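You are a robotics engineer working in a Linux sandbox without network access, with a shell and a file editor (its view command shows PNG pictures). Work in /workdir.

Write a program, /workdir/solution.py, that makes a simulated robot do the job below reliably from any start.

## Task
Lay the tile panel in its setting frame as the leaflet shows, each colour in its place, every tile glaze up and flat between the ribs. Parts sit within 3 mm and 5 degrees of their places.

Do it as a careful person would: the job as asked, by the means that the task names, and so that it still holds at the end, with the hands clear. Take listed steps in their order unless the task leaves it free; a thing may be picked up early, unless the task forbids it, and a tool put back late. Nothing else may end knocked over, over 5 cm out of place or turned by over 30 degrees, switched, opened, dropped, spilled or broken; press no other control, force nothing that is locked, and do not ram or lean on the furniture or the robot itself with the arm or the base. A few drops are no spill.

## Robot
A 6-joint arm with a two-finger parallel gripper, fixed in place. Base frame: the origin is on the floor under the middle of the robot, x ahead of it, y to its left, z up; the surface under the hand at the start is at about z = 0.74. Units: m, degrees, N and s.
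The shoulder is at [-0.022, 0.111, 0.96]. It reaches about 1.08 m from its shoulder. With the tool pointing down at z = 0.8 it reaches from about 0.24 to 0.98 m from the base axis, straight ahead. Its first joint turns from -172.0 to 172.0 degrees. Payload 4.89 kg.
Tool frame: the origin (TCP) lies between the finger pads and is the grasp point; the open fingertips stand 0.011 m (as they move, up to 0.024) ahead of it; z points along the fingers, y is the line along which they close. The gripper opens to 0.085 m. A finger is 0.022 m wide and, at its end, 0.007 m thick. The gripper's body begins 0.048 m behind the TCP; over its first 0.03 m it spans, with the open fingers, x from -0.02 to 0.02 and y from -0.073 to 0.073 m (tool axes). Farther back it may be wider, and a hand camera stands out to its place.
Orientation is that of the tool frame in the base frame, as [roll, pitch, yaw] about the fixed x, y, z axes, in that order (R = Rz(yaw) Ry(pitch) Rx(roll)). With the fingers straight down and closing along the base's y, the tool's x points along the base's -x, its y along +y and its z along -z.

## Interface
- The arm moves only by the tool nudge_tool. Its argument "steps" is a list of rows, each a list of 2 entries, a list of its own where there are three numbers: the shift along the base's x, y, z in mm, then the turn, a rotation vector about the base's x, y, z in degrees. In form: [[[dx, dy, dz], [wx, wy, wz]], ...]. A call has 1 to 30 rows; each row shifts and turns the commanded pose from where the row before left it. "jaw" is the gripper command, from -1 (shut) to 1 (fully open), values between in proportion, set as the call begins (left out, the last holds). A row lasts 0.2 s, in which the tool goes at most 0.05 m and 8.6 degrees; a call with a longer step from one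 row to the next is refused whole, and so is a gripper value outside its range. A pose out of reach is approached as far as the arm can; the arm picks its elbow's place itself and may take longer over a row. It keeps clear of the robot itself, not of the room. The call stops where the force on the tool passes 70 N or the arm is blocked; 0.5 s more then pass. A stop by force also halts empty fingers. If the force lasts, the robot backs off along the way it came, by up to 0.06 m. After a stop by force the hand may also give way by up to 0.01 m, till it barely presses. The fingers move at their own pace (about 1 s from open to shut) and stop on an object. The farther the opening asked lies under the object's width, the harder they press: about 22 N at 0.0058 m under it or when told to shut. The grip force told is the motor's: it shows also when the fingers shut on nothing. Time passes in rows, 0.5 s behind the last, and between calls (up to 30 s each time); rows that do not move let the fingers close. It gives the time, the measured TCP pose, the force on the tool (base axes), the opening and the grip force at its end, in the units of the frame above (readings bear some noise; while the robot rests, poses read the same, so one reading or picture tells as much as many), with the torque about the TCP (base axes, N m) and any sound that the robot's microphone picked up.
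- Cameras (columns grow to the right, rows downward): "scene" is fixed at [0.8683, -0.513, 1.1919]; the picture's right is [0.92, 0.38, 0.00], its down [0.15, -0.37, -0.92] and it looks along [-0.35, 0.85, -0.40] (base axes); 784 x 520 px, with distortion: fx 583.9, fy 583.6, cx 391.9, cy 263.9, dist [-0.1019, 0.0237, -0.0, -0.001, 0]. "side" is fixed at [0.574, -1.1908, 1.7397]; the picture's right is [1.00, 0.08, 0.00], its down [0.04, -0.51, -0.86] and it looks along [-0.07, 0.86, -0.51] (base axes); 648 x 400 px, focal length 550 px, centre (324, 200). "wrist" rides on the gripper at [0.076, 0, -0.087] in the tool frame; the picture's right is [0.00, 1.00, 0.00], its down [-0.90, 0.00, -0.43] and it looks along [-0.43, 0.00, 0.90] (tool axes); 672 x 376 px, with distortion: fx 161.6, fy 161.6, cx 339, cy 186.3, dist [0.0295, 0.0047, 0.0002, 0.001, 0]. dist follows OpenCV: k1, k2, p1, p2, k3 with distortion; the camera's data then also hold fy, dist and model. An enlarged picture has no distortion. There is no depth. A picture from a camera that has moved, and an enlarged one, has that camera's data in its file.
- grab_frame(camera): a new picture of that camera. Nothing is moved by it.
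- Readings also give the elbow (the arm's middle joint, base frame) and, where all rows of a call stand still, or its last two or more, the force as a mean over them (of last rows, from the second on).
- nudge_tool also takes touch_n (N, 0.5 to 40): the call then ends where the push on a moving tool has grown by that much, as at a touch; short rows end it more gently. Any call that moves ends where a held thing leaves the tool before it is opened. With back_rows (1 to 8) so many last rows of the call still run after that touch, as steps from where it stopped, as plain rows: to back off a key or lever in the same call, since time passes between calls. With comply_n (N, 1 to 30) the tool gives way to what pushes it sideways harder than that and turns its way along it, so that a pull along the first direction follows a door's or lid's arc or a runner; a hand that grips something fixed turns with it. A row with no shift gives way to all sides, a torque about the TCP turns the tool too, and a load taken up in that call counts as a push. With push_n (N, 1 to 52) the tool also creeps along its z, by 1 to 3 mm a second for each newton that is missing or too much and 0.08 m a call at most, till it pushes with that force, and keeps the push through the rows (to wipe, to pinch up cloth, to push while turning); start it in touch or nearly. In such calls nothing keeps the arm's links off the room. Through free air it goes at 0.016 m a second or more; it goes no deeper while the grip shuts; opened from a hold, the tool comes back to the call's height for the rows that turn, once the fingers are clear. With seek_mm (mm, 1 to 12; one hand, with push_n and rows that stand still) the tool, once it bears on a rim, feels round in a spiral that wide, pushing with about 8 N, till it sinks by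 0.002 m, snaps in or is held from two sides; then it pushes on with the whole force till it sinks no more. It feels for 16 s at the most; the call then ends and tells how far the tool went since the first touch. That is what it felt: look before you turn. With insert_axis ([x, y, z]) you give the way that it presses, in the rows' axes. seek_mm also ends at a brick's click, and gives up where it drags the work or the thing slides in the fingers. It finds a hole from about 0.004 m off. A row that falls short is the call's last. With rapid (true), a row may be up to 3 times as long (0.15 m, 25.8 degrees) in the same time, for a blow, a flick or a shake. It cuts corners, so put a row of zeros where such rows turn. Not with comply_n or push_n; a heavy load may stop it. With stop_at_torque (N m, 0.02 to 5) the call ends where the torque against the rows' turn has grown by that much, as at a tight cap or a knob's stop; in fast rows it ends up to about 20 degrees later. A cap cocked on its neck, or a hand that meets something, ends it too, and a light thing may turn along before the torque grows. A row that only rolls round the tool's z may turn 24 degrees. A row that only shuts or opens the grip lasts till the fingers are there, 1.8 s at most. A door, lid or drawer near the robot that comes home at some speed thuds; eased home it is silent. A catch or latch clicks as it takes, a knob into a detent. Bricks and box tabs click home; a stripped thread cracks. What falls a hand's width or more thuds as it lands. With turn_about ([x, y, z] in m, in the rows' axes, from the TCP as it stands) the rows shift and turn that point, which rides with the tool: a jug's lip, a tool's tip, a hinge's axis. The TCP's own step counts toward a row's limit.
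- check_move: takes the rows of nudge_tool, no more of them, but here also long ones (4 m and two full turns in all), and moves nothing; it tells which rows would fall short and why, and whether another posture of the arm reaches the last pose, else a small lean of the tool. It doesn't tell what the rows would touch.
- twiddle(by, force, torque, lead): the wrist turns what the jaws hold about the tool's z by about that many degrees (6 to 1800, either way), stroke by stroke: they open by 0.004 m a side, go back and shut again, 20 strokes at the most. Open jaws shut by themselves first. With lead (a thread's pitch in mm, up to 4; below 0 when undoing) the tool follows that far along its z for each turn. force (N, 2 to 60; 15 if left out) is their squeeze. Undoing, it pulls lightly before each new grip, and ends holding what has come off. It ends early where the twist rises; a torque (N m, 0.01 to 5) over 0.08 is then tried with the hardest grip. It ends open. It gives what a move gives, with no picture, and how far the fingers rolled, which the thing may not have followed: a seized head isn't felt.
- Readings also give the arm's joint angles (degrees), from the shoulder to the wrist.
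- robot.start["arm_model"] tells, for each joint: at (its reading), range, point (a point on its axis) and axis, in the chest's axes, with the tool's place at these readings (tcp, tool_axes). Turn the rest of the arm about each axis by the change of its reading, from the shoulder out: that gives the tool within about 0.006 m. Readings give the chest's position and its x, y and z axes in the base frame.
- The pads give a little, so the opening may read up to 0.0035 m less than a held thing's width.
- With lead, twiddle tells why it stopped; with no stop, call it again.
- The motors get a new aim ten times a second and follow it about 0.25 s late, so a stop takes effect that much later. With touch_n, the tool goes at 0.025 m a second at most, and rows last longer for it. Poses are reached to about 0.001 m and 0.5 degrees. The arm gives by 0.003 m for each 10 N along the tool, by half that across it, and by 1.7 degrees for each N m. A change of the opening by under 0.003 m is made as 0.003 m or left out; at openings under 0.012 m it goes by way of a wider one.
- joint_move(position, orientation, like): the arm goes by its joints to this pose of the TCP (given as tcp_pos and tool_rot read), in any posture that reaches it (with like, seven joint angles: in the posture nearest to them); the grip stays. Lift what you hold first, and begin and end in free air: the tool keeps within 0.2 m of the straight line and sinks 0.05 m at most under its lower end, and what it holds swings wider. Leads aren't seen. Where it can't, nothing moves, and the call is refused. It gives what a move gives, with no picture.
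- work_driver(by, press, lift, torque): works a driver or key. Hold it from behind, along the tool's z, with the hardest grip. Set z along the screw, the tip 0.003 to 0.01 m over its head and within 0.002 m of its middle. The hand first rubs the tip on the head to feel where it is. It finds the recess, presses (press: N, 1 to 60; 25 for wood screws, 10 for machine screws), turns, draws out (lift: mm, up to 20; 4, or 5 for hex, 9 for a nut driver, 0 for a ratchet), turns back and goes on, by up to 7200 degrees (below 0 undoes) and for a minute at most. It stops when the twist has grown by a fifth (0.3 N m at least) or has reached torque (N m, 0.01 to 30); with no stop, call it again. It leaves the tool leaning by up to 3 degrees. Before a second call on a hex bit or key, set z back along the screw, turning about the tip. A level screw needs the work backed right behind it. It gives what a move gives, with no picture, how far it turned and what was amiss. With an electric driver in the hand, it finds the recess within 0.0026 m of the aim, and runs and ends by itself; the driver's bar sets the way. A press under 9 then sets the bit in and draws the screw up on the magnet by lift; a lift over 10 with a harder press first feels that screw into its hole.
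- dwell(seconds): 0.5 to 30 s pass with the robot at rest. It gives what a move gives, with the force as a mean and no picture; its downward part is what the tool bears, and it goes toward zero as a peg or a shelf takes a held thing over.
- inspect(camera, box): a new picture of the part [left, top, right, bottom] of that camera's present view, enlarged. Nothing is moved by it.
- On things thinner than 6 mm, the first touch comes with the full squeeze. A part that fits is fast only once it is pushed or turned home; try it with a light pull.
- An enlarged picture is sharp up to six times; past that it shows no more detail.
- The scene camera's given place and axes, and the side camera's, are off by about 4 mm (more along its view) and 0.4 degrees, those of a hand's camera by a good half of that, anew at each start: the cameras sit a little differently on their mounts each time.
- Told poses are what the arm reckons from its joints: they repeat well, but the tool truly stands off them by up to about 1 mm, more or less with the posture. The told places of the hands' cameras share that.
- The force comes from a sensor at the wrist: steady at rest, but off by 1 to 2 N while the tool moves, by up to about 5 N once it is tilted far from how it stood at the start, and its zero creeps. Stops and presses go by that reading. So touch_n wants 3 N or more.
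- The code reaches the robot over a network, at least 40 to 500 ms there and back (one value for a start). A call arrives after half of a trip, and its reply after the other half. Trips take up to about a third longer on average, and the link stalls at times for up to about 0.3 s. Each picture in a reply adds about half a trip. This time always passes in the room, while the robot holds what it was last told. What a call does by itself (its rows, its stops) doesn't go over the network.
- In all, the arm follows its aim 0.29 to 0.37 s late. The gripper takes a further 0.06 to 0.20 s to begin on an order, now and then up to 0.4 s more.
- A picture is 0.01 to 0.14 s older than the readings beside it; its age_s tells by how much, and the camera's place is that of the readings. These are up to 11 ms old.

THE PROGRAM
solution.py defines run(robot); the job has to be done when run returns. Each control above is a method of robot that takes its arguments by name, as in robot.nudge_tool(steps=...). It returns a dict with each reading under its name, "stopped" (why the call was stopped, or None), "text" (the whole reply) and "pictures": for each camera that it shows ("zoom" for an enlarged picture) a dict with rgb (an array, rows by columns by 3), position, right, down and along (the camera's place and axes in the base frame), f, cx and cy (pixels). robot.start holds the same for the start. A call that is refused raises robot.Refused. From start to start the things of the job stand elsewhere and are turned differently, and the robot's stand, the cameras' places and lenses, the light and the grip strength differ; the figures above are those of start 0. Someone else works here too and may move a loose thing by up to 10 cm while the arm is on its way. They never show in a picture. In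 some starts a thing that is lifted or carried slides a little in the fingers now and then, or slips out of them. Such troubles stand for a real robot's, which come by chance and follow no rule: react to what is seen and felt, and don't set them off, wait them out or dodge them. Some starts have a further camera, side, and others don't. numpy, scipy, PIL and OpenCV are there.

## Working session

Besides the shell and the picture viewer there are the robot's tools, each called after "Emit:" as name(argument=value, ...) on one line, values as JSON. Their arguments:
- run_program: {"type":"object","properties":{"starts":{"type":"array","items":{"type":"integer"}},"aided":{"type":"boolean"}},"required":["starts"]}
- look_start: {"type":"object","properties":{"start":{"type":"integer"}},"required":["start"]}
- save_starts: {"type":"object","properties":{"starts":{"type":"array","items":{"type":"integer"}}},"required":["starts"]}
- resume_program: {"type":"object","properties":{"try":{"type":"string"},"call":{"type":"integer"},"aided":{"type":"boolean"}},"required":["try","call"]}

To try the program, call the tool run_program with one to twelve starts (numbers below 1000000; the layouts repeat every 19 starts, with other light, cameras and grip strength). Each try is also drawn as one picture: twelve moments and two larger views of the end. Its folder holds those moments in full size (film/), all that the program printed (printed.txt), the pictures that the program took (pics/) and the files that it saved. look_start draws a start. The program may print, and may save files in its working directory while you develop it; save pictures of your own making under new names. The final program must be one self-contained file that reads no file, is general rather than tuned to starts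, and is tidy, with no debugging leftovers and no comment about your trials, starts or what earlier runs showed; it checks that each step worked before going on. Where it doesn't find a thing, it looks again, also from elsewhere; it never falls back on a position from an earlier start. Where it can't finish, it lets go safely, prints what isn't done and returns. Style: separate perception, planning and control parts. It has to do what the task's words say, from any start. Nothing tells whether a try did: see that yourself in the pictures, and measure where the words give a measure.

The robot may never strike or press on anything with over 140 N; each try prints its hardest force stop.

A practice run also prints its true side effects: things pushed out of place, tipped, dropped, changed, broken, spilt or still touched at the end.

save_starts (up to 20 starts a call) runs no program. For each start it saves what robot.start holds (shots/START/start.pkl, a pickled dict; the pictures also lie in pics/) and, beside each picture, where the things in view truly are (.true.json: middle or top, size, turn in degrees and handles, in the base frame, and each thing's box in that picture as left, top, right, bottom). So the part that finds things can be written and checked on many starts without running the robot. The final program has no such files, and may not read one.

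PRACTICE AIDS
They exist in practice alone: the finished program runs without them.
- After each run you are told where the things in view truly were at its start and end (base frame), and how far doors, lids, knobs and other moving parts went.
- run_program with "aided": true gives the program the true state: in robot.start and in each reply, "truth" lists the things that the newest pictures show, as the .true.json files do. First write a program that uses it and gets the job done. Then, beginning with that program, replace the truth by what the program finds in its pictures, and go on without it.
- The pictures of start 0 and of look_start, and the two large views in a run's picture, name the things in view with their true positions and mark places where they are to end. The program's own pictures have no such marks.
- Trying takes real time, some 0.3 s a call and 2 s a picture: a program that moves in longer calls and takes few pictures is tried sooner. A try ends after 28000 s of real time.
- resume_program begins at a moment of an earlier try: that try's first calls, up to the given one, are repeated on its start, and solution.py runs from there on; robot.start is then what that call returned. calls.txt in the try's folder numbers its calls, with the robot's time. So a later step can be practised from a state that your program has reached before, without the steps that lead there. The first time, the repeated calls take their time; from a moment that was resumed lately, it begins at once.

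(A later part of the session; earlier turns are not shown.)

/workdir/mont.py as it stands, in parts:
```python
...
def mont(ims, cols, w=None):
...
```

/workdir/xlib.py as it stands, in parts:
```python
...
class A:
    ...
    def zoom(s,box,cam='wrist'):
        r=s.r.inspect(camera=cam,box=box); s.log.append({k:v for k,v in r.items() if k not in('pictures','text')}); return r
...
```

```bash
cd /workdir; cat src/2_perception.py
```

```text
# ======================================================================================
# Perception
# ======================================================================================

# From log RGB to tones: lightness, warmth (red over blue) and greenness.
TONE_MATRIX = np.array([[1 / 3, 1 / 3, 1 / 3], [0.7, 0.0, -0.7], [-0.5, 1.0, -0.5]], np.float32)


def told_camera(picture):
    axes = np.array([picture["right"], picture["down"], picture["along"]], float).T
    return Pose(np.array(picture["position"], float), Rotation.from_matrix(axes).as_matrix())


class View:
    """An undistorted picture and its camera's pose. Tones are NaN where nothing can be seen."""

    def __init__(self, picture, pose):
        self.pose = pose
        self.K = np.array([[picture["f"], 0, picture["cx"]], [0, picture["f"], picture["cy"]], [0, 0, 1]])
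        logs = np.log(np.asarray(picture["rgb"], np.float32) + 12)
        self.tones = cv2.GaussianBlur(logs @ TONE_MATRIX.T, (0, 0), 0.7)

    def hide(self, points):
        """Blanks the outline of a convex thing in front of the camera."""
        mask = np.zeros(self.tones.shape[:2], np.uint8)
        pixels = np.clip(self.project(points), -20000, 20000).astype(np.int32)
        cv2.fillConvexPoly(mask, cv2.convexHull(pixels), 1)
        self.tones[cv2.dilate(mask, np.ones((5, 5), np.uint8)) > 0] = np.nan

    def project(self, points):
        image = self.pose.local(points) @ self.K.T
        return image[..., :2] / np.maximum(image[..., 2:], 1e-4)

    def sample(self, points):
        points = np.asarray(points)
        pixels = self.project(points).reshape(-1, points.shape[-2], 2).astype(np.float32)
        tones = cv2.remap(self.tones, pixels, None, cv2.INTER_LINEAR, borderValue=(np.nan,) * 3)
        return tones.reshape(points.shape)

    def plan(self, plane, size, cell):
        """The tones on a plane, around its origin: columns run along its x, rows along its y."""
        corner = plane.apply([-(size[0] - 1) / 2 * cell, -(size[1] - 1) / 2 * cell, 0.0])
        axes = np.c_[plane.R[:, :2] * cell, corner - self.pose.p]
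        matrix = self.K @ self.pose.R.T @ axes
        tones = cv2.warpPerspective(self.tones, matrix, size, borderValue=(np.nan,) * 3,
                                    flags=cv2.INTER_LINEAR | cv2.WARP_INVERSE_MAP)
        depth = matrix[2, 0] * np.arange(size[0]) + matrix[2, 1] * np.arange(size[1])[:, None]
        tones[depth + matrix[2, 2] <= 0] = np.nan
        return tones


def plan_point(plane, size, cell, row, column):
    return plane.apply([(column - (size[0] - 1) / 2) * cell, (row - (size[1] - 1) / 2) * cell, 0.0])


def shifted(image, columns, rows):
    """Each pixel takes the value found that far from it."""
    matrix = np.array([[1, 0, columns], [0, 1, rows]], np.float32)
    return cv2.warpAffine(image, matrix, image.shape[1::-1], flags=cv2.INTER_LINEAR | cv2.WARP_INVERSE_MAP)


def mean_box(image, columns, rows):
    return cv2.blur(image, (int(columns) | 1, int(rows) | 1), borderType=cv2.BORDER_CONSTANT)


def robust_solve(jacobian, offsets, prior, noise):
    """Least squares that discounts outliers; prior gives the likely size of each unknown."""
    solution = np.zeros(jacobian.shape[1])
    for spread in (8, 4, 2, 1.5, 1.5):
        weights = 1 / (1 + ((offsets - jacobian @ solution) / (spread * noise)) ** 2) / noise ** 2
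        normal = jacobian.T @ (jacobian * weights[:, None]) + np.diag(1 / np.square(prior))
        solution = np.linalg.solve(normal, jacobian.T @ (weights * offsets))
    return solution


def peak_offsets(scores, offsets):
    """For each row of scores, where its peak lies, to a fraction of a step, and its index."""
    best = np.clip(scores.argmax(axis=1), 1, len(offsets) - 2)
    low, mid, high = (scores[np.arange(len(best)), best + k] for k in (-1, 0, 1))
    fraction = np.clip((high - low) / np.maximum(2 * (2 * mid - low - high), 1e-9), -1, 1)
    return offsets[best] + fraction * (offsets[1] - offsets[0]), best


# ---- the frame -------------------------------------------------------------------------

def frame_guesses(view, middle, span, heights, count):
    """Poses of dark rectangles of the frame's size on a lighter ground, the likeliest first."""
    cell = 0.005
    size = (int(span / cell),) * 2
    half, strip = FRAME_HALF / cell, 0.008 / cell
    found = []
    for z, yaw in itertools.product(heights, range(0, 180, 3)):
        plane = Pose.flat(middle[0], middle[1], z + RIB_Z, yaw)
        light = view.plan(plane, size, cell)[..., 0]
        seen = np.isfinite(light).astype(np.float32)
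        light = np.nan_to_num(light)
        contrasts = []
        for axis, box in ((0, (1, 1.8 * half[1])), (1, (1.8 * half[0], 1))):
            offset = np.eye(2)[axis]
            valid = shifted(seen, *offset * strip) * shifted(seen, *-offset * strip) > 0.99
            rise = (shifted(light, *offset * strip) - shifted(light, *-offset * strip)) * valid
            rise = mean_box(np.clip(rise, -0.8, 0.8), *box)
            contrasts += [sign * shifted(rise, *sign * offset * half) for sign in (-1, 1)]
        score = np.min(contrasts, axis=0) + np.mean(contrasts, axis=0)
        row, column = np.unravel_index(score.argmax(), score.shape)
        x, y, _ = plan_point(plane, size, cell, row, column)
        found.append((score[row, column], Pose.flat(x, y, z, yaw)))
    guesses = []
    for score, pose in sorted(found, key=lambda item: -item[0]):
        if score > 0.4 and all(np.linalg.norm(pose.p - other.p) > 0.15 for other in guesses):
            guesses.append(pose)
    return guesses[:count]


def sight_ribs(view, frame, reach):
    """Finds the beads within reach of where a frame at this pose has them.

    Returns their indices and, in the camera's coordinates, the planes of sight that hold them."""
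    points, along = frame.apply(RIB_POINTS), np.cross(RIB_ACROSS, UP) @ frame.R.T
    across = unit(np.cross(along, points - view.pose.p))
    step = RIB_WIDTH / 10
    offsets = np.arange(-reach - RIB_WIDTH, reach + RIB_WIDTH, step)
    lines = points[:, None] + offsets[:, None] * across[:, None]
    profiles = np.mean([view.sample(lines + t * along[:, None])[..., 0]
                        for t in np.linspace(-0.003, 0.003, 5)], axis=0)
    slope = np.nan_to_num(ndimage.gaussian_filter1d(profiles, 1.5, axis=1, order=1))
    rise, fall = np.maximum(slope[:, :-10], 0), np.maximum(-slope[:, 10:], 0)
    found, best = peak_offsets(np.sqrt(rise * fall), offsets[5:-5])
    strength = np.minimum(rise, fall)[np.arange(len(best)), best]
    indices = np.nonzero(strength > 0.025)[0]
    rays = points + found[:, None] * across - view.pose.p
    return indices, unit(np.cross(along, rays))[indices] @ view.pose.R


def rib_errors(camera, frame, sighting):
    indices, planes = sighting
    return np.sum(camera.local(frame.apply(RIB_POINTS[indices])) * planes, axis=1)


def fit_frame(view, guess):
    """Refines a frame's pose on its beads. Returns it and the share of them that it explains."""
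    frame, errors = guess, np.zeros(0)
    for reach in (0.014, 0.008, 0.003, 0.002):
        sighting = sight_ribs(view, frame, reach)
        if len(sighting[0]) < 20:
            return guess, 0.0
        fit = optimize.least_squares(
            lambda v, start=frame, seen=sighting: rib_errors(
                view.pose, start @ Pose.step([v[0], v[1], v[2], 0, 0, v[3]]), seen),
            np.zeros(4), loss="soft_l1", f_scale=0.0004, x_scale=0.001, gtol=None)
        frame, errors = frame @ Pose.step([*fit.x[:3], 0, 0, fit.x[3]]), fit.fun
    allowed = 0.0005 + 0.001 * np.linalg.norm(view.pose.p - frame.p)
    return frame, np.sum(np.abs(errors) < allowed) / len(RIB_POINTS)


def locate_frame(view, middle, span=0.7):
    """The frame's pose, or None. The ribs prove that it is the frame and tell which side is FRONT."""
    fits = [fit_frame(view, guess @ Pose.flat(0, 0, 0, turn))
            for z in BENCH_HEIGHTS for guess in frame_guesses(view, middle, span, [z], 1)
            for turn in (0, 180)]
    frame, share = max(fits, key=lambda fit: fit[1], default=(None, 0.0))
    return frame if share > 0.55 else None


def calibrate(pictures, frame, touched):
    """Solves for the frame's pose and the error of the hand camera's mount (base coordinates).

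    touched is a point on the frame's floor that the fingers felt: it ties heights to them.
    Returns the two poses and the typical error that is left."""
    views = [View(picture, told_camera(picture)) for picture in pictures]
    told = [view.pose for view in views]
    mount, left = Pose.step(np.zeros(6)), np.inf
    prior = np.array([0.003] * 3 + [0.006] * 3)
    values = np.zeros(12)
    start = frame
    for reach in (0.008, 0.003, 0.0015):
        for view, camera in zip(views, told):
            view.pose = camera @ mount
        sightings = [sight_ribs(view, frame, reach) for view in views]

        def errors(v, seen=sightings):
            placed, mounted = start @ Pose.step(v[:6]), Pose.step(v[6:])
            ribs = [rib_errors(camera @ mounted, placed, one) for camera, one in zip(told, seen)]
            height = placed.local(touched)[2] - FLOOR_Z
            return np.concatenate(ribs + [np.full(20, height), 0.0002 * v[6:] / prior])

        fit = optimize.least_squares(errors, values, loss="soft_l1", f_scale=0.0003,
                                     x_scale=0.001, gtol=None)
        values, left = fit.x, np.median(np.abs(fit.fun[:-26]))
        frame, mount = start @ Pose.step(values[:6]), Pose.step(values[6:])
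    return frame, mount, left


# ---- tiles -----------------------------------------------------------------------------

EDGE_FAINT, EDGE_FULL = 0.012, 0.05    # change of tone per millimetre


def edge_evidence(slope):
    return np.clip((slope - EDGE_FAINT) / (EDGE_FULL - EDGE_FAINT), 0, 1)


def edge_maps(tones):
    """For a plan with 1 mm cells: evidence of edges across its columns, and across its rows."""
    slopes = []
    for order in ((1, 0), (0, 1)):
        slope = cv2.Sobel(tones, cv2.CV_32F, *order, scale=1 / 8)
        slopes.append(np.nan_to_num(np.sqrt(cv2.transform(slope * slope, np.ones((1, 3))))))
    return [edge_evidence(slopes[axis] - slopes[1 - axis]) for axis in (0, 1)]


def tile_guesses(view, middle, span, support=0.0, shapes=SHAPES, threshold=0.55):
    """Outlines of tiles that lie level at the height support, as (score, tile), the best first."""
    cell = 0.001
    size = (int(span / cell),) * 2
    ramp = (np.arange(size[0]) - (size[0] - 1) / 2) * cell
    found = []
    for yaw in np.arange(0, 90, 3.0):
        planes = [Pose.flat(middle[0], middle[1], support + z, yaw)
                  for z in (TILE_BEVEL, TILE_THICK - TILE_BEVEL / 2)]
        foot, top = (edge_maps(view.plan(plane, size, cell)) for plane in planes)
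        eye = planes[0].local(view.pose.p)
        sides = {}
        for axis, sign in itertools.product((0, 1), (-1, 1)):
            # A side that faces the camera shows its foot, any other its top.
            facing = np.expand_dims(sign * (eye[axis] - ramp) > 0, axis)
            slack = np.ones((1, 3) if axis == 0 else (3, 1), np.uint8)
            sides[axis, sign] = cv2.dilate(np.where(facing, foot[axis], top[axis]), slack)
        for shape, turn in (("long", 0), ("long", 90), ("square", 0)):
            if shape not in shapes:
                continue
            extent = np.array(SHAPES[shape][::-1 if turn else 1]) / cell
            evidence = []
            for (axis, sign), side in sides.items():
                box = np.where(np.arange(2) == axis, 1, extent - 6)
                evidence.append(shifted(mean_box(side, *box), *np.eye(2)[axis] * sign * extent / 2))
            clutter = mean_box(np.maximum(*top), *extent - 12)
            score = (np.min(evidence, axis=0) + np.mean(evidence, axis=0)) / 2 - clutter
            peaks = (score > threshold) & (score == cv2.dilate(score, np.ones((15, 15), np.uint8)))
            for row, column in zip(*np.nonzero(peaks)):
                x, y, _ = plan_point(planes[0], size, cell, row, column)
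                pose = Pose.flat(x, y, support + TILE_THICK / 2, yaw + turn)
                found.append((score[row, column], Tile(shape, pose)))
    guesses = []
    for score, tile in sorted(found, key=lambda item: -item[0]):
        if all(tile.shape != other.shape or tile.apart(other) > 0.008 for _, other in guesses):
            guesses.append((score, tile))
    return guesses


def outline(tile, eye):
    """Points on a tile's silhouette, with the directions along and across it, and their sides."""
    core = tile.half - TILE_BEVEL
    local_eye = tile.pose.local(eye)
    points, along, outward, sides = [], [], [], []
    for side, (axis, sign) in enumerate(itertools.product((0, 1), (-1, 1))):
        level = -1 if sign * local_eye[axis] > core[axis] else 1
        tangent, normal = np.eye(3)[1 - axis], sign * np.eye(3)[axis]
        stretch = core[1 - axis] - 0.005
        for t in np.linspace(-stretch, stretch, int(stretch / 0.0035) + 1):
            points.append(normal * core + tangent * t + level * core[2] * UP)
            along.append(tangent)
            outward.append(normal + level * UP)
            sides.append(side)
    points, along = np.array(points), np.array(along)
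    across = unit(np.cross(along, points - local_eye))
    across *= np.sign(np.sum(across * outward, axis=1))[:, None]
    return (tile.pose.apply(points + TILE_BEVEL * across), along @ tile.pose.R.T,
            across @ tile.pose.R.T, np.array(sides))


def edge_profiles(view, points, along, across, reach):
    """The change of tone per millimetre on short lines across the given edges."""
    step = 0.00015
    offsets = np.arange(-reach - 4 * step, reach + 4.5 * step, step)
    lines = points[:, None] + offsets[:, None] * across[:, None]
    tones = np.mean([view.sample(lines + t * along[:, None])
                     for t in np.linspace(-0.003, 0.003, 7)], axis=0)
    slope = ndimage.gaussian_filter1d(tones, 1.3, axis=1, order=1, mode="nearest")
    return offsets, np.linalg.norm(slope, axis=2) * 0.001 / step


LEVEL_PRIOR = (0.004, 0.004, 1e-6, 1e-6, 1e-6, 0.08)


def fit_tile(views, tile, prior=LEVEL_PRIOR, reaches=(0.003, 0.0015, 0.001, 0.001)):
    """Fits a tile's silhouette to the edges in the views.

    prior: how far it may shift (m) and turn (rad) on its own axes. Returns the tile and, for
    each side, the share of its visible length that lies on an edge (NaN if hidden)."""
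    start, total = tile.pose, np.zeros(6)
    for reach in reaches:
        rows, misses, sides, good = [], [], [], []
        for view in views:
            points, along, across, side = outline(tile, view.pose.p)
            offsets, slopes = edge_profiles(view, points, along, across, reach)
            seen = np.isfinite(slopes).all(axis=1)
            slopes = np.nan_to_num(slopes)
            found, best = peak_offsets(slopes * np.exp(-0.5 * (offsets / reach) ** 2), offsets)
            normal = across @ tile.pose.R
            rows.append(np.c_[normal, np.cross(tile.pose.local(points), normal)][seen])
            misses.append(found[seen])
            sides.append(side[seen])
            good.append((slopes[np.arange(len(best)), best] > EDGE_FULL)[seen])
        rows, misses, sides, good = map(np.concatenate, (rows, misses, sides, good))
        change = robust_solve(rows[good], (misses + rows @ total)[good], prior, reach / 6) - total
        total = total + change
        tile = replace(tile, pose=start @ Pose.step(total))
    on_edge = good & (np.abs(misses - rows @ change) < 0.0006)
    return tile, np.array([on_edge[sides == k].mean() if np.any(sides == k) else np.nan
                           for k in range(4)])


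def face_tones(view, tile):
    """The tones seen on a tile's upper face."""
    tones = view.sample(tile.top_points(inset=0.005, count=9))
    return tones[np.isfinite(tones[:, 0])]


class Palette:
    """Tells wood and glazes apart, by comparison with the bench and the neutral frame."""

    def __init__(self, view):
        ribs = view.sample(RIB_POINTS)
        ring = [(x, sign * (FRAME_HALF[1] + y), 0.0) for x in np.linspace(-0.13, 0.13, 30)
                for y in (0.014, 0.022) for sign in (-1, 1)]
        self.neutral = np.nanmedian(ribs, axis=0)[1:]
        self.wood = np.nanmedian(view.sample(ring), axis=0)[1:] - self.neutral

    def woodiness(self, tones):
        """About 1 for the bench's hue and 0 for a neutral one."""
        return (tones[..., 1:] - self.neutral) @ self.wood / (self.wood @ self.wood)

    def greenness(self, tones):
        return tones[..., 2] - self.neutral[1]

    def is_wood(self, tones):
        return (self.woodiness(tones) > 0.5) & (self.greenness(tones) < self.wood[1] + 0.12)

    def glaze(self, view, tile):
        """The colour of a tile that lies on the bench, or None if it shows no glaze."""
        face = face_tones(view, tile)
        around = view.sample(tile.top_points(inset=-0.028, count=21) - [0, 0, TILE_THICK])
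        around = around[self.is_wood(around)]
        if len(face) < 30 or len(around) < 20 or self.is_wood(face).mean() > 0.1:
            return None
        if np.median(self.greenness(face)) > 0.14:
            return "green"
        return "white" if np.median(face[:, 0]) - np.median(around[:, 0]) > -0.05 else "grey"


def on_frame(points, margin=0.0):
    return box_gap(np.asarray(points)[..., :2], FRAME_HALF) < margin


def find_loose_tiles(view, palette, middle, span):
    """The tiles that lie flat on the bench in a square of this span."""
    found = []
    for _, guess in tile_guesses(view, middle, span):
        if on_frame(guess.top_points(), -0.003).any() or not palette.glaze(view, guess):
            continue
        tile, sides = fit_tile([view], guess)
        colour = palette.glaze(view, tile)
        if colour and np.all(sides >= 0.3) and sides.mean() >= 0.6:
            found.append((sides.mean() + 0.3 * (tile.shape == "long"), replace(tile, colour=colour)))
    tiles = []
    for _, tile in sorted(found, key=lambda item: -item[0]):
        if not any(tile.overlaps(other) for other in tiles):
            tiles.append(tile)
    return tiles


class BenchMap:
    """Where the bare bench has been seen. Whatever else stands on or behind it is an obstacle."""

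    CELL, SIZE = 0.002, (800, 400)
    END_ROOM = 0.07    # how far the hand may stand out over the bench's ends

    def __init__(self):
        self.plane = Pose.flat(0, 0, 0)
        x, y = ((np.arange(n) - (n - 1) / 2) * self.CELL for n in self.SIZE)
        self.grid = np.stack([*np.meshgrid(x, y), np.zeros(self.SIZE[::-1])], axis=-1)
        self.bare = on_frame(self.grid, 0.012)
        self.low = self.tall = self.inside = None

    def add(self, view, palette, tiles):
        wood = palette.is_wood(view.plan(self.plane, self.SIZE, self.CELL))
        near = np.linalg.norm(self.grid[..., :2] - view.pose.p[:2], axis=-1) < 1.6 * view.pose.p[2]
        self.bare |= wood & near
        for tile in tiles:
            corners = np.vstack([tile.top_points(-0.005, 2) - [0, 0, z] for z in (0, TILE_THICK)])
            shadow = view.pose.p + (corners - view.pose.p) / (1 - corners[:, 2:] / view.pose.p[2])
            patch = np.zeros(self.bare.shape, np.uint8)
            cv2.fillConvexPoly(patch, cv2.convexHull(self._cells(shadow).astype(np.int32)), 1)
            self.bare |= patch > 0
        self._derive()

    def _cells(self, points):
        return np.asarray(points)[..., :2] / self.CELL + (np.array(self.SIZE) - 1) / 2

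    def _distances(self, blocked):
        out, into = (cv2.distanceTransform(mask.astype(np.uint8), cv2.DIST_L2, 5)
                     for mask in (~blocked, blocked))
        return (out - into) * self.CELL

    def _derive(self):
        def opened(mask, width):
            disc = cv2.getStructuringElement(cv2.MORPH_ELLIPSE, (int(width / self.CELL) | 1,) * 2)
            return cv2.morphologyEx(mask.astype(np.uint8), cv2.MORPH_OPEN, disc) > 0

        labels, _ = ndimage.label(opened(self.bare, 0.006))
        bench = labels == labels[self.SIZE[1] // 2, self.SIZE[0] // 2]
        x, y = self.grid[..., 0], self.grid[..., 1]
        level = bench & (np.abs(y) < FRAME_HALF[1])
        left, right = x[level].min() + 0.004, x[level].max() - 0.004
        front = max(y[bench].min(), -FRAME_HALF[1] - 0.045) + 0.004
        within = (x > left) & (x < right) & (y > front)
        beyond = (x < left - self.END_ROOM) | (x > right + self.END_ROOM)
        unknown = ~self.bare & (y > front)
        self.low = self._distances(opened(unknown & (within | (x > right + 0.015)), 0.008))
        self.tall = self._distances(opened(unknown & (within | beyond), 0.05))
        self.inside = self._distances(~(bench & within))

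    def lookup(self, field, points):
        cells = self._cells(points)
        return ndimage.map_coordinates(field, [cells[..., 1], cells[..., 0]], order=1, mode="nearest")
```

```bash
cd /workdir; cat src/3_planning.py src/4_control.py src/5_main.py
```

```text
# ======================================================================================
# Planning
# ======================================================================================

GRIP_DEPTH = 0.0048      # how far the fingertips reach down a tile's sides
CARRY_Z = 0.023          # a carried tile's underside
TRAVEL_Z = 0.045         # empty fingertips
MAX_HEADING, MAX_LEAN = 135.0, 46.0
LOW_THINGS_Z = 0.03
LANE_Y = -0.03           # on this line the hand can turn freely in front of the leaflet


@dataclass(frozen=True, eq=False)
class Stance:
    """A tool pose whose fingers close level.

    At heading 0 the camera is on the FRONT side; a lean brings that side down."""
    p: np.ndarray
    heading: float = 0.0
    lean: float = 0.0

    @staticmethod
    def of(pose):
        closing = pose.R[:, 1]
        heading = wrap(np.degrees(np.arctan2(-closing[1], -closing[0])))
        pointing = pose.R[:, 2] @ spin("z", heading)
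        return Stance(pose.p, heading, np.degrees(np.arctan2(pointing[1], -pointing[2])))

    @property
    def pose(self):
        return Pose(self.p, spin("z", self.heading - 90) @ spin("x", 180) @ spin("y", -self.lean))

    def moved(self, shift):
        return replace(self, p=self.p + shift)

    def at(self, z):
        return self.moved((z - self.p[2]) * UP)

    def toward(self, other, share):
        return Stance(*(a + (b - a) * share for a, b in (
            (self.p, other.p), (self.heading, other.heading), (self.lean, other.lean))))


class Reach:
    """Tells whether the arm can take a tool pose in its present posture (base coordinates)."""

    MIN_BEND, JOINT_MARGIN = 12.0, 8.0

    def __init__(self, start):
        model = start["arm_model"]
        chest = Pose(np.array(start["chest position"]), np.array(start["chest axes"]).T)
        joints = [i for i, axis in enumerate(model["axis"]) if np.any(axis)]
        foot, shoulder, elbow, wrist, _, flange = chest.apply(np.array(model["point"])[joints])
        axes = np.array(model["axis"])[joints] @ chest.R.T
        hinge, tcp = axes[1], chest.apply(model["tcp"])
        centre = flange + axes[5] * ((wrist - flange) @ axes[5])
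        upper, fore = (np.linalg.norm(np.cross(b - a, hinge))
                       for a, b in ((shoulder, elbow), (elbow, wrist)))
        self.shoulder = np.array([foot[0], foot[1], shoulder[2]])
        self.stretch = (upper + fore) * np.cos(np.radians(self.MIN_BEND / 2))
        self.sideways = (centre - foot) @ hinge
        self.wrist_link = np.linalg.norm(np.cross(centre - wrist, hinge))
        self.hand_length = np.linalg.norm(tcp - centre)
        self.roll_limit = model["range"][joints[5]][1] - self.JOINT_MARGIN

    def allows(self, pose):
        pointing = pose.R[:, 2]
        centre = pose.p - self.hand_length * pointing - self.shoulder
        radius = np.linalg.norm(centre[:2])
        if radius < self.sideways + 0.15:
            return False
        bearing = np.arctan2(centre[1], centre[0]) - np.arcsin(self.sideways / radius)
        hinge = np.array([-np.sin(bearing), np.cos(bearing), 0.0])
        inward = np.cross(hinge, pointing)
        if np.linalg.norm(inward) < 0.5:
            return False
        inward = unit(inward)
        wrist = centre - self.sideways * hinge + self.wrist_link * inward
        roll = np.degrees(np.arctan2(-inward @ pose.R[:, 1], inward @ pose.R[:, 0]))
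        return np.linalg.norm(wrist) < self.stretch and abs(roll) < self.roll_limit


@dataclass(frozen=True, eq=False)
class Grasp:
    stance: Stance
    width: float
    opening: float
    cost: float
    direct: bool    # the tile can go straight into the frame as it is held

    @property
    def above(self):
        """The stance from which the open hand goes straight down."""
        lowest = self.stance.pose.apply(finger_points(self.opening, 1))[:, 2].min()
        return self.stance.moved(max(TRAVEL_Z - lowest, 0.03) * UP)


def shortfall(clearance, wanted):
    return max(0.0, wanted - clearance) / wanted


class Planner:
    """Chooses grasps, resting places and routes that keep the hand clear of things."""

    def __init__(self, reach, panel, bench):
        self.reach, self.panel, self.bench = reach, panel, bench

    def reachable(self, stance):
        return abs(stance.heading) <= MAX_HEADING and self.reach.allows(self.panel @ stance.pose)

    def tall_clearance(self, points):
        return self.bench.lookup(self.bench.tall, points).min()

    def low_clearance(self, points, tiles):
        """The least distance to the bench, the frame with its brackets, tiles and other low things."""
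        points = points[points[:, 2] < LOW_THINGS_Z + 0.02]
        z, corner = points[:, 2], np.abs(points[:, :2]) - FRAME_HALF - BRACKET_THICK + BRACKET_ARM / 2
        frame = np.minimum(box_gap(points[:, :2], FRAME_HALF), box_gap(corner, BRACKET_ARM / 2))
        gaps = [z + 0.003, np.maximum(frame, z - RIB_Z),
                np.maximum(self.bench.lookup(self.bench.low, points), z - LOW_THINGS_Z)]
        for tile in tiles:
            gaps.append(np.maximum(tile.gap(points), tile.pose.local(points)[:, 2] - tile.half[2]))
        return np.min(gaps)

    def grasps(self, tile):
        """Every way to pinch the tile that is in reach, with what it costs apart from clearances."""
        for quarter in range(4):
            heading = wrap(tile.pose.yaw + 90 + 90 * quarter)
            length, width = 2 * tile.half[:2][::-1 if quarter % 2 else 1]
            toward_camera = spin("z", heading) @ [0.0, -1.0, 0.0]
            slides = np.arange(-length / 2 + 0.01, length / 2 - 0.0099, length / 8 - 0.0025)
            for slide, lean in itertools.product(slides, (0, 10, 20, 28, 35, 41, MAX_LEAN)):
                spot = tile.pose.p + slide * toward_camera
                top = tile.pose.p[2] + tile.half[2] - (spot - tile.pose.p) @ tile.pose.R[:, 2]
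                direct = lean == 0 and width == TILE_WIDTH
                depth = GRIP_DEPTH if direct else TILE_THICK - 0.0025
                stance = Stance(np.zeros(3), heading, lean)
                pad = stance.pose.apply(finger_points(width, 1) * [1, 0, 1])
                lowest = pad[:, 2].min()
                touching = pad[pad[:, 2] < lowest + depth - 0.001].mean(axis=0)
                stance = stance.moved([*(spot - touching)[:2], top - depth - lowest])
                cost = (0 if direct else 3 + lean / 20) + (slide / 0.018) ** 2 + abs(heading) / 300
                if self.reachable(stance) and self.reachable(stance.moved(0.04 * UP)):
                    yield stance, width, cost, direct

    def best_grasp(self, tile, others):
        """The cheapest grasp with room for the hand, or None."""
        near = [other for other in others if np.linalg.norm(other.pose.p - tile.pose.p) < 0.2]
        best = None
        for stance, width, cost, direct in sorted(self.grasps(tile), key=lambda item: item[2]):
            if best and cost >= best.cost:
                break
            for margin in (0.005, 0.0035, 0.0022):
                opening = min(width + 2 * margin, MAX_OPENING)
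                points = stance.pose.apply(hand_points(opening))
                low, tall = self.low_clearance(points, near), self.tall_clearance(points)
                total = (cost + 3 * shortfall(low, 0.003) + 4 * shortfall(tall, 0.012)
                         + 2 * shortfall((opening - width) / 2, 0.005))
                if low > 0.0005 and tall > -0.004 and (best is None or total < best.cost):
                    best = Grasp(stance, width, opening, total, direct)
        return best

    def viewpoint(self, target, heading):
        """An upright stance in reach from which the camera sees target between the open fingers."""
        for back in np.arange(0.0, 0.25, 0.02):
            z = target[2] + TRAVEL_Z + fingertip(TILE_WIDTH) + 0.8 * back
            stance = Stance(np.array([target[0], target[1], z]), heading)
            stance = stance.moved(back * stance.pose.R[:, 0])
            clear = self.tall_clearance(stance.pose.apply(hand_points(MAX_OPENING))) > 0.003
            if clear and self.reachable(stance):
                return stance
        return None

    def within_reach(self, stance):
        """The stance, drawn toward the robot as far as needed."""
        home = unit((self.panel.local(self.reach.shoulder) - stance.p) * [1, 1, 0])
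        drawn = (stance.moved(back * home) for back in np.arange(0, 0.5, 0.02))
        return next((one for one in drawn if self.reachable(one)), None)

    def resting_stance(self, now, held, opening, tiles):
        """Where to set the held tile down so that an upright hand can take it again, or None."""
        spots = itertools.product(np.arange(-0.45, 0.451, 0.015), np.arange(-0.09, 0.121, 0.015))
        turns = [0.0] if abs((held.pose.R[:, 0])[1]) < 0.5 else [0.0, 45.0, -45.0]
        options = [(np.linalg.norm(np.array(spot) - now.p[:2]) + 0.5 * abs(spot[1] + 0.04), spot, turn)
                   for spot in spots for turn in turns if not on_frame(spot, 0.03)]
        for wanted in (0.016, 0.008, 0.003):
            for _, spot, turn in sorted(options):
                stance = replace(now, p=np.zeros(3), heading=turn)
                stance = stance.moved([*spot, TILE_THICK / 2] - (stance.pose @ held.pose).p)
                tile = replace(held, pose=stance.pose @ held.pose)
                body = tile.top_points(count=7) - [0, 0, TILE_THICK / 2]
                points = stance.pose.apply(hand_points(opening))
                if (self.bench.lookup(self.bench.inside, body).min() > wanted / 2
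                        and self.low_clearance(body + 0.0 * UP, tiles) > min(wanted, 0.008)
                        and all(other.gap(body).min() > wanted for other in tiles)
                        and self.low_clearance(points, tiles) > 0.002
                        and self.tall_clearance(points) > 0.01
                        and self.reachable(stance) and self.reachable(stance.moved(0.03 * UP))):
                    again = self.best_grasp(tile, tiles)
                    if again and again.direct:
                        return stance
        return None

    def route(self, start, goal, opening):
        """Waypoints to goal: straight if that is clear, else by way of the lane."""
        points = hand_points(opening)

        def clearance(stance):
            return self.tall_clearance(stance.pose.apply(points))

        def to_lane(stance):
            return stance.moved([0.0, min(0.0, LANE_Y - stance.p[1]), 0.0])

        def worst(path):
            stances = [a.toward(b, share) for a, b in zip([start] + path, path)
                       for share in np.linspace(0, 1, 16)]
            return min(map(clearance, stances)) - (not all(map(self.reachable, stances[1:])))

        paths = [[goal], [to_lane(start), goal], [to_lane(goal), goal],
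                 [to_lane(start), to_lane(goal), goal]]
        enough = min(0.015, clearance(start), clearance(goal)) - 0.002
        scores = [min(worst(path), enough) for path in paths]
        return paths[int(np.argmax(scores))]


def laying_stance(place, held, heading):
    """The stance, near that heading, that puts a tile held so exactly in its place."""
    lean = 0.0
    upright = Stance(np.zeros(3), heading, lean)
    turn = wrap(place.pose.yaw - (upright.pose @ held.pose).yaw, place.symmetry)
    stance = replace(upright, heading=heading + turn)
    return stance.moved(place.pose.p - (stance.pose @ held.pose).p)


def laying_heading(place, heading):
    """Tiles that lie across the frame are laid from the nearer side, all others from the front."""
    return 0.0 if place.pose.yaw > 45 else float(np.copysign(90.0, heading))


# ======================================================================================
# Control
# ======================================================================================

class Trouble(Exception):
    """A step went wrong in a way that the job cannot get round."""


class Arm:
    """Moves the tool through stances, and takes pictures, in the coordinates of self.work."""

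    MAX_ROWS, MAX_TURN, TOUCH = 30, 8.0, 4.0
    STILL = [[0.0, 0.0, 0.0], [0.0, 0.0, 0.0]]

    def __init__(self, robot):
        self.robot = robot
        self.work = self.mount = Pose.flat(0, 0, 0)
        self._read(robot.start)
        self.aim = self.tool
        self.lens = robot.start["pictures"]["wrist"]
        self.lens_in_tool = self.tool.inverse() @ told_camera(self.lens)

    def _read(self, reply):
        rotation = Rotation.from_euler("xyz", reply["tool_rot"], degrees=True)
        self.tool = Pose(np.array(reply["tcp_pos"], float), rotation.as_matrix())
        self.opening, self.squeeze = reply["grip_width"], reply["finger_force"]
        self.stopped = reply["stopped"]

    @property
    def pose(self):
        return self.work.inverse() @ self.tool

    @property
    def stance(self):
        return Stance.of(self.pose)

    @property
    def tips_z(self):
        return self.pose.p[2] - fingertip(self.opening)

    def holds(self, width):
        return abs(self.opening - width) < 0.0035 and self.squeeze > 5

    def _send(self, poses, opening, options):
        """One row for each pose (base coordinates). Returns False if the motion was stopped."""
        if opening is not None:
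            options = dict(options, jaw=float(np.clip(2 * opening / MAX_OPENING - 1, -1, 1)))
        for first in range(0, len(poses), self.MAX_ROWS):
            rows = []
            for pose in poses[first:first + self.MAX_ROWS]:
                turn = Rotation.from_matrix(pose.R @ self.aim.R.T).as_rotvec(degrees=True)
                rows.append([(1000 * (pose.p - self.aim.p)).tolist(), turn.tolist()])
                self.aim = pose
            self._read(self.robot.nudge_tool(steps=rows, **options))
            # The arm's own aim creeps against ours, so ours follows the readings a little.
            miss = self.tool.p - self.aim.p
            if self.stopped or np.linalg.norm(miss) > 0.006:
                self.aim = self.tool
                return False
            twist = Rotation.from_matrix(self.tool.R @ self.aim.R.T).as_rotvec()
            self.aim = Pose(self.aim.p + 0.3 * miss, Rotation.from_rotvec(0.3 * twist).as_matrix() @ self.aim.R)
        return True

    def move(self, path, stride=0.04, opening=None, wait=0, settle=0, **options):
        """Goes through the stances, at most stride a row, with still rows before and after."""
        poses, start = [self.aim] * wait, Stance.of(self.work.inverse() @ self.aim)
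        for goal in path:
            turn = np.hypot(goal.heading - start.heading, goal.lean - start.lean)
            rows = int(max(np.linalg.norm(goal.p - start.p) / stride, turn / self.MAX_TURN)) + 1
            poses += [self.work @ start.toward(goal, (k + 1) / rows).pose for k in range(rows)]
            start = goal
        return self._send(poses + poses[-1:] * settle, opening, options)

    def feel(self, goal, stride=0.004, **options):
        """Goes gently toward goal. Returns True if it touched something on the way."""
        return not self.move([goal], stride, touch_n=self.TOUCH, **options)

    def set_opening(self, opening):
        self._send([self.aim] * 5, opening, {})

    def land(self, goal, tolerance=0.0004):
        """The joints stick on small errors, so hops off and back until the tool rests on goal."""
        for _ in range(8):
            miss = self.stance.p - goal.p
            off = max(np.linalg.norm(miss[:2]), abs(miss[2]),
                      0.04 * np.radians(abs(self.stance.heading - goal.heading)))
            if off < tolerance:
                break
            hop = replace(goal.moved([0.0015, 0.001, 0.0025]), heading=goal.heading + 0.7)
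            if not self.move([hop, hop, goal], settle=1):
                break
            tolerance += 0.00004
        return off

    def picture(self, points, camera="wrist"):
        """An enlarged picture that holds the given points."""
        lens = self.robot.start["pictures"][camera]
        pose = self.tool @ self.lens_in_tool if camera == "wrist" else told_camera(lens)
        rays = pose.local(self.work.apply(points))
        pixels = lens["f"] * rays[:, :2] / np.maximum(rays[:, 2:], 0.02) + (lens["cx"], lens["cy"])
        size = np.array(lens["rgb"].shape[1::-1])
        low = np.clip(pixels.min(axis=0) - 6, 0, size - 40)
        high = np.clip(pixels.max(axis=0) + 6, low + 40, size)
        box = [int(value) for value in (*low, *high)]
        return self.robot.inspect(camera=camera, box=box)["pictures"]["zoom"]

    def view(self, points):
        """A view of the given points through the hand's camera, with the hand blanked out."""
        picture = self.picture(points)
        view = View(picture, self.work.inverse() @ told_camera(picture) @ self.mount)
        for part, side in itertools.product((finger_points, linkage_points), (-1, 1)):
            view.hide(self.pose.apply(part(self.opening, side)))
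        return view


# ======================================================================================
# The job
# ======================================================================================

def square(middle, half, z=0.0):
    return np.array([(middle[0] + x * half, middle[1] + y * half, z) for x in (-1, 1) for y in (-1, 1)])


FRAME_CORNERS = np.array([(x, y, 0.0) for x in (-1, 1) for y in (-1, 1)]) * [*FRAME_HALF + 0.03, 0]


class Job:
    def __init__(self, robot):
        self.arm = Arm(robot)
        self.reach = Reach(robot.start)
        self.bench = BenchMap()
        self.planner = self.palette = None
        self.loose, self.laid = [], []

    # ---- getting to know the bench -------------------------------------------------------

    def spot_frame(self):
        """The frame's rough pose in base coordinates, from whichever camera shows it."""
        arm = self.arm
        middle = arm.tool.p * [1, 1, 0] + BENCH_HEIGHTS.mean() * UP
        for camera in ("scene", "side"):
            if camera not in arm.robot.start["pictures"]:
                continue
            picture = arm.picture(square(middle, 0.9, middle[2]), camera)
            for guess in frame_guesses(View(picture, told_camera(picture)), middle, 1.8, BENCH_HEIGHTS, 3):
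                picture = arm.picture(guess.apply(FRAME_CORNERS * 1.1), camera)
                frame = locate_frame(View(picture, told_camera(picture)), guess.p)
                if frame:
                    return frame
        for turn in (0, 45, -90, -45):
            arm.move([replace(arm.stance, heading=arm.stance.heading + turn)], settle=1)
            frame = locate_frame(arm.view(square(middle, 0.45, middle[2])), middle, 1.2)
            if frame:
                return frame
        raise Trouble("the setting frame was not found")

    def measure_frame(self):
        """Looks at the empty frame from several sides and feels its floor, to fix the coordinates."""
        arm = self.arm
        arm.work = self.spot_frame()
        for y, z in ((-0.05, 0.22), (-0.09, 0.27), (-0.01, 0.18)):
            self.must(arm.move([Stance(np.array([0.0, y, z]))], opening=MAX_OPENING, settle=2))
            frame = locate_frame(arm.view(FRAME_CORNERS * 1.2), np.zeros(3))
```

View /workdir/start0/pics/000_scene.png

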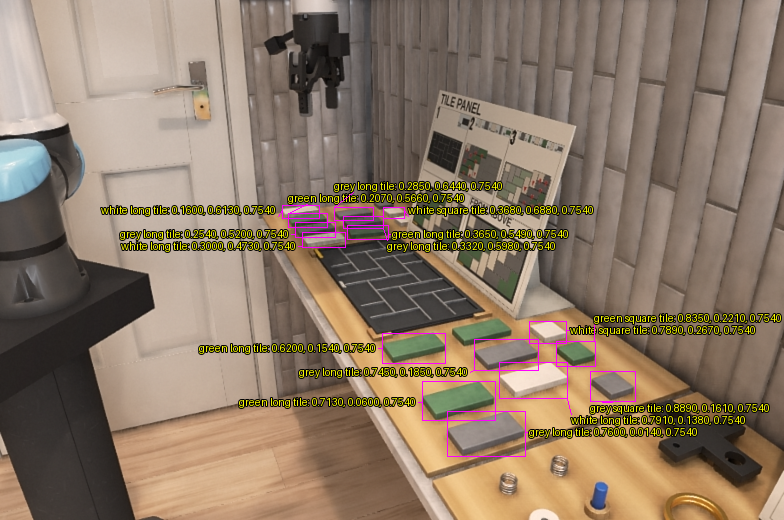

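```bash
cd /workdir; cat dev.py xlib.py mont.py; cat solution.py; ls runs/006_start0 runs/006_start0/pics runs/003_start0/pics; ls v | head -50
```

```text
import json, cv2, numpy as np, pickle, glob
from mont import mont
np.set_printoptions(precision=4,suppress=True,linewidth=200)
def load(path):
    path=path.replace('.png','')
    d=json.load(open(path+'.json'))
    for k in ('position','right','down','along'): d[k]=np.array(d[k])
    d['rgb']=cv2.imread(path+'.png')[:,:,::-1].copy()
    return d
def proj(d,P):
    Q=(np.asarray(P)-d['position'])@np.array([d['right'],d['down'],d['along']]).T
    x=Q[...,0]/Q[...,2]; y=Q[...,1]/Q[...,2]
    if 'dist' in d:
        k1,k2,p1,p2,k3=d['dist']; r=x*x+y*y; s=1+k1*r+k2*r*r+k3*r**3
        x,y=x*s+2*p1*x*y+p2*(r+2*x*x),y*s+p1*(r+2*y*y)+2*p2*x*y
    return np.stack([d['f']*x+d['cx'],d.get('fy',d['f'])*y+d['cy']],-1)
def ray(d,p):
    p=np.array(p,float).reshape(-1,1,2)
    K=np.array([[d['f'],0,d['cx']],[0,d.get('fy',d['f']),d['cy']],[0,0,1]])
    q=cv2.undistortPoints(p,K,np.array(d.get('dist',[0]*5),float)).reshape(-1,2)
    return q[:,:1]*d['right']+q[:,1:]*d['down']+d['along']
def onz(d,p,z):
    r=ray(d,p); return d['position']+r*((z-d['position'][2])/r[:,2])[:,None]
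U=np.array([1,-1,0])/2**.5; V=np.array([1,1,0])/2**.5; Z=np.array([0,0,1.])
def uv(P): P=np.asarray(P); return np.stack([P@U,P@V,P[...,2]],-1)
def rect(d,u0,u1,v0,v1,z,res):
    u,v=np.meshgrid(np.arange(u0,u1,res),np.arange(v1,v0,-res))
    p=proj(d,u[...,None]*U+v[...,None]*V+z*Z).astype('f4')
    return cv2.remap(d['rgb'],p[...,0],p[...,1],cv2.INTER_LINEAR)
def save(n,im): cv2.imwrite(n,im[:,:,::-1] if im.ndim==3 else im)
def tri(obs):
    A=np.zeros((3,3)); b=np.zeros(3)
    for d,p in obs:
        r=ray(d,p)[0]; r/=np.linalg.norm(r); M=np.eye(3)-np.outer(r,r); A+=M; b+=M@d['position']
    return np.linalg.solve(A,b)
import numpy as np, json, pickle
from scipy.spatial.transform import Rotation as Rot
np.set_printoptions(precision=4,suppress=True,linewidth=200)
U=np.array([1,-1,0])/2**.5; V=np.array([1,1,0])/2**.5; Z=np.array([0,0,1.])
def P(u,v,z): return u*U+v*V+z*Z
def uv(p): p=np.asarray(p); return np.array([p@U,p@V,p[2]])
def down(psi,tilt=0):
    c,s=np.cos(np.radians(psi)),np.sin(np.radians(psi))
    x=np.array([c,s,0]); z=np.array([0,0,-1.]); R=np.c_[x,np.cross(z,x),z]
    return R@Rot.from_euler('y',tilt,degrees=True).as_matrix()
class A:
    def __init__(s,robot): s.r=robot; s.take(robot.start); s.log=[]; s.cp=s.p.copy(); s.cR=s.R.copy()
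    def take(s,r):
        s.last=r; s.p=np.array(r['tcp_pos']); s.R=Rot.from_euler('xyz',r['tool_rot'],degrees=True).as_matrix(); return r
    def go(s,p,R=None,step=.04,rest=0,**k):
        R=s.cR if R is None else R
        d=np.array(p)-s.cp; w=Rot.from_matrix(R@s.cR.T).as_rotvec(degrees=True)
        n=int(max(1,np.ceil(np.linalg.norm(d)/step),np.ceil(np.linalg.norm(w)/8)))
        r=s.take(s.r.nudge_tool(steps=[[(d/n*1000).tolist(),(w/n).tolist()]]*n+[[[0,0,0],[0,0,0]]]*rest,**k))
        if r['stopped']:
            e=d/max(np.linalg.norm(d),1e-9); s.cp=s.cp+e*((s.p-s.cp)@e)
        else: s.cp=np.array(p,float)
        s.cR=R
        return r
    def rel(s,d,**k): return s.go(s.cp+np.array(d)/1000,**k)
    def jaw(s,w,n=3):
        return s.take(s.r.nudge_tool(steps=[[[0,0,0],[0,0,0]]]*n,jaw=float(np.clip(w/.085*2-1,-1,1))))
    def zoom(s,box,cam='wrist'):
        r=s.r.inspect(camera=cam,box=box); s.log.append({k:v for k,v in r.items() if k not in('pictures','text')}); return r
    def err(s): return uv(s.p-s.cp)*1000, Rot.from_matrix(s.R@s.cR.T).as_rotvec(degrees=True)
    def show(s,t=''):
        r=s.last; e=s.err(); print(t,'uv',uv(s.p),'err',e[0].round(1),e[1].round(1),'F',r['wrist_force'],'w',r['grip_width'],r['finger_force'],(r['stopped'] or '')[:30],'t',r['clock'])
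def land(a,p,R,tol=.0003,tries=6):
    bias=np.zeros(3)
    for i in range(tries):
        o=P(.0015,.0015,.002); d=p+bias-a.cp; w=Rot.from_matrix(R@a.cR.T).as_rotvec(degrees=True)
        a.take(a.r.nudge_tool(steps=[[((d+o)*1000).tolist(),(w+[0,0,.8]).tolist()],[[0,0,0],[0,0,0]],[(-o*1000).tolist(),[0,0,-.8]],[[0,0,0],[0,0,0]]])); a.cp=p+bias; a.cR=R
        e=a.p-p
        if np.hypot(*e[:2])<tol and abs(e[2])<.0005: break
        bias-=.6*e
    return i+1
import sys, cv2, numpy as np
def mont(ims, cols, w=None):
    if w: ims=[cv2.resize(i,(w,int(i.shape[0]*w/i.shape[1])),interpolation=cv2.INTER_AREA) for i in ims]
    H=max(i.shape[0] for i in ims); W=max(i.shape[1] for i in ims)
    rows=(len(ims)+cols-1)//cols
    o=np.zeros((rows*H,cols*W,3),np.uint8)
    for k,i in enumerate(ims):
        if i.ndim==2: i=cv2.cvtColor(i,cv2.COLOR_GRAY2BGR)
        o[k//cols*H:k//cols*H+i.shape[0],k%cols*W:k%cols*W+i.shape[1]]=i
    return o
import sys; sys.path.insert(0,'/workdir')
from xlib import *
def run(robot):
    a=A(robot); a.jaw(.05)
    a.go(P(.0,.56,.85),down(225))
    F=np.array([.1029,.6019]); zb=.7719
    tests=[((-.122,.547),(3,0,1,2),3.0,(0,0)),((-.188,.547),(4,1,1,2),3.0,(.8,0)),((-.254,.547),(5,2,1,2),2.2,(1.4,0)),((-.188,.658),(1,2,1,2),4.0,(0,1.3)),((-.254,.657),(7,0,1,2),3.5,(2.0,0))]
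    for (tu,tv),(i,j,w,h),g,off in tests:
        a.go(P(tu-.001,tv,.80),down(225),jaw=.05/.085*2-1)
        a.go(P(tu-.001,tv,zb+.011-g/1000+.004),touch_n=4); land(a,P(tu-.001,tv,zb+.011-g/1000),down(225),tol=.0006); a.show('at'); z0=a.p[2]
        a.jaw(.03); a.show('grip')
        a.go(P(tu,tv,.805),step=.015); a.show('lift'); a.zoom([264,150,414,234])
        c=F+np.array([i+w/2-4,j+h/2-2])*.042+np.array(off)/1000
        a.go(P(*c,.805)); a.show('over')
        n=land(a,P(*c,z0+.0105),down(225)); a.show(f'land {n}'); a.zoom([244,140,434,246])
        a.go(P(*c,zb+.0165),step=.001,touch_n=4); a.show('down')
        a.jaw(.045); a.show('open'); a.zoom([244,140,434,246])
        a.rel([0,0,25])
    a.go(P(.104,.66,.86)); a.zoom([150,30,530,240])
    a.go(P(.25,.64,.81)); a.zoom([240,60,440,172])
    pickle.dump(a.log,open('log.pkl','wb'))
runs/003_start0/pics:
000_scene.json
000_scene.png
000_side.json
000_side.png
000_wrist.json
000_wrist.png
002_zoom.json
002_zoom.png
003_zoom.json
003_zoom.png
005_zoom.json
005_zoom.png
006_zoom.json
006_zoom.png
009_zoom.json
009_zoom.png
011_zoom.json
011_zoom.png
013_zoom.json
013_zoom.png
016_zoom.json
016_zoom.png
105_zoom.json
105_zoom.png
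106_zoom.json
106_zoom.png
109_zoom.json
109_zoom.png
110_zoom.json
110_zoom.png
112_zoom.json
112_zoom.png
114_zoom.json
114_zoom.png

runs/006_start0:
calls.txt
film
film.png
log.pkl
pics
printed.txt
solution.py

runs/006_start0/pics:
000_scene.json
000_scene.png
000_side.json
000_side.png
000_wrist.json
000_wrist.png
010_zoom.json
010_zoom.png
020_zoom.json
020_zoom.png
023_zoom.json
023_zoom.png
032_zoom.json
032_zoom.png
041_zoom.json
041_zoom.png
044_zoom.json
044_zoom.png
055_zoom.json
055_zoom.png
064_zoom.json
064_zoom.png
068_zoom.json
068_zoom.png
079_zoom.json
079_zoom.png
084_zoom.json
084_zoom.png
087_zoom.json
087_zoom.png
098_zoom.json
098_zoom.png
104_zoom.json
104_zoom.png
108_zoom.json
108_zoom.png
111_zoom.json
111_zoom.png
113_zoom.json
113_zoom.png
a.jpg
a.png
b.jpg
sc0.jpg
sc1.jpg
sc2.jpg
```

```bash
cd /workdir; python3 -c "
import cv2,glob
from mont import mont
fs=sorted(glob.glob('runs/006_start0/pics/*zoom.png'))
ims=[cv2.imread(f) for f in fs]
cv2.imwrite('v/a.jpg',mont([ims[i] for i in (0,1,2,3,4,5,9,10,11,13,15,16)],3,500))
"
```

```text
(no output)
```

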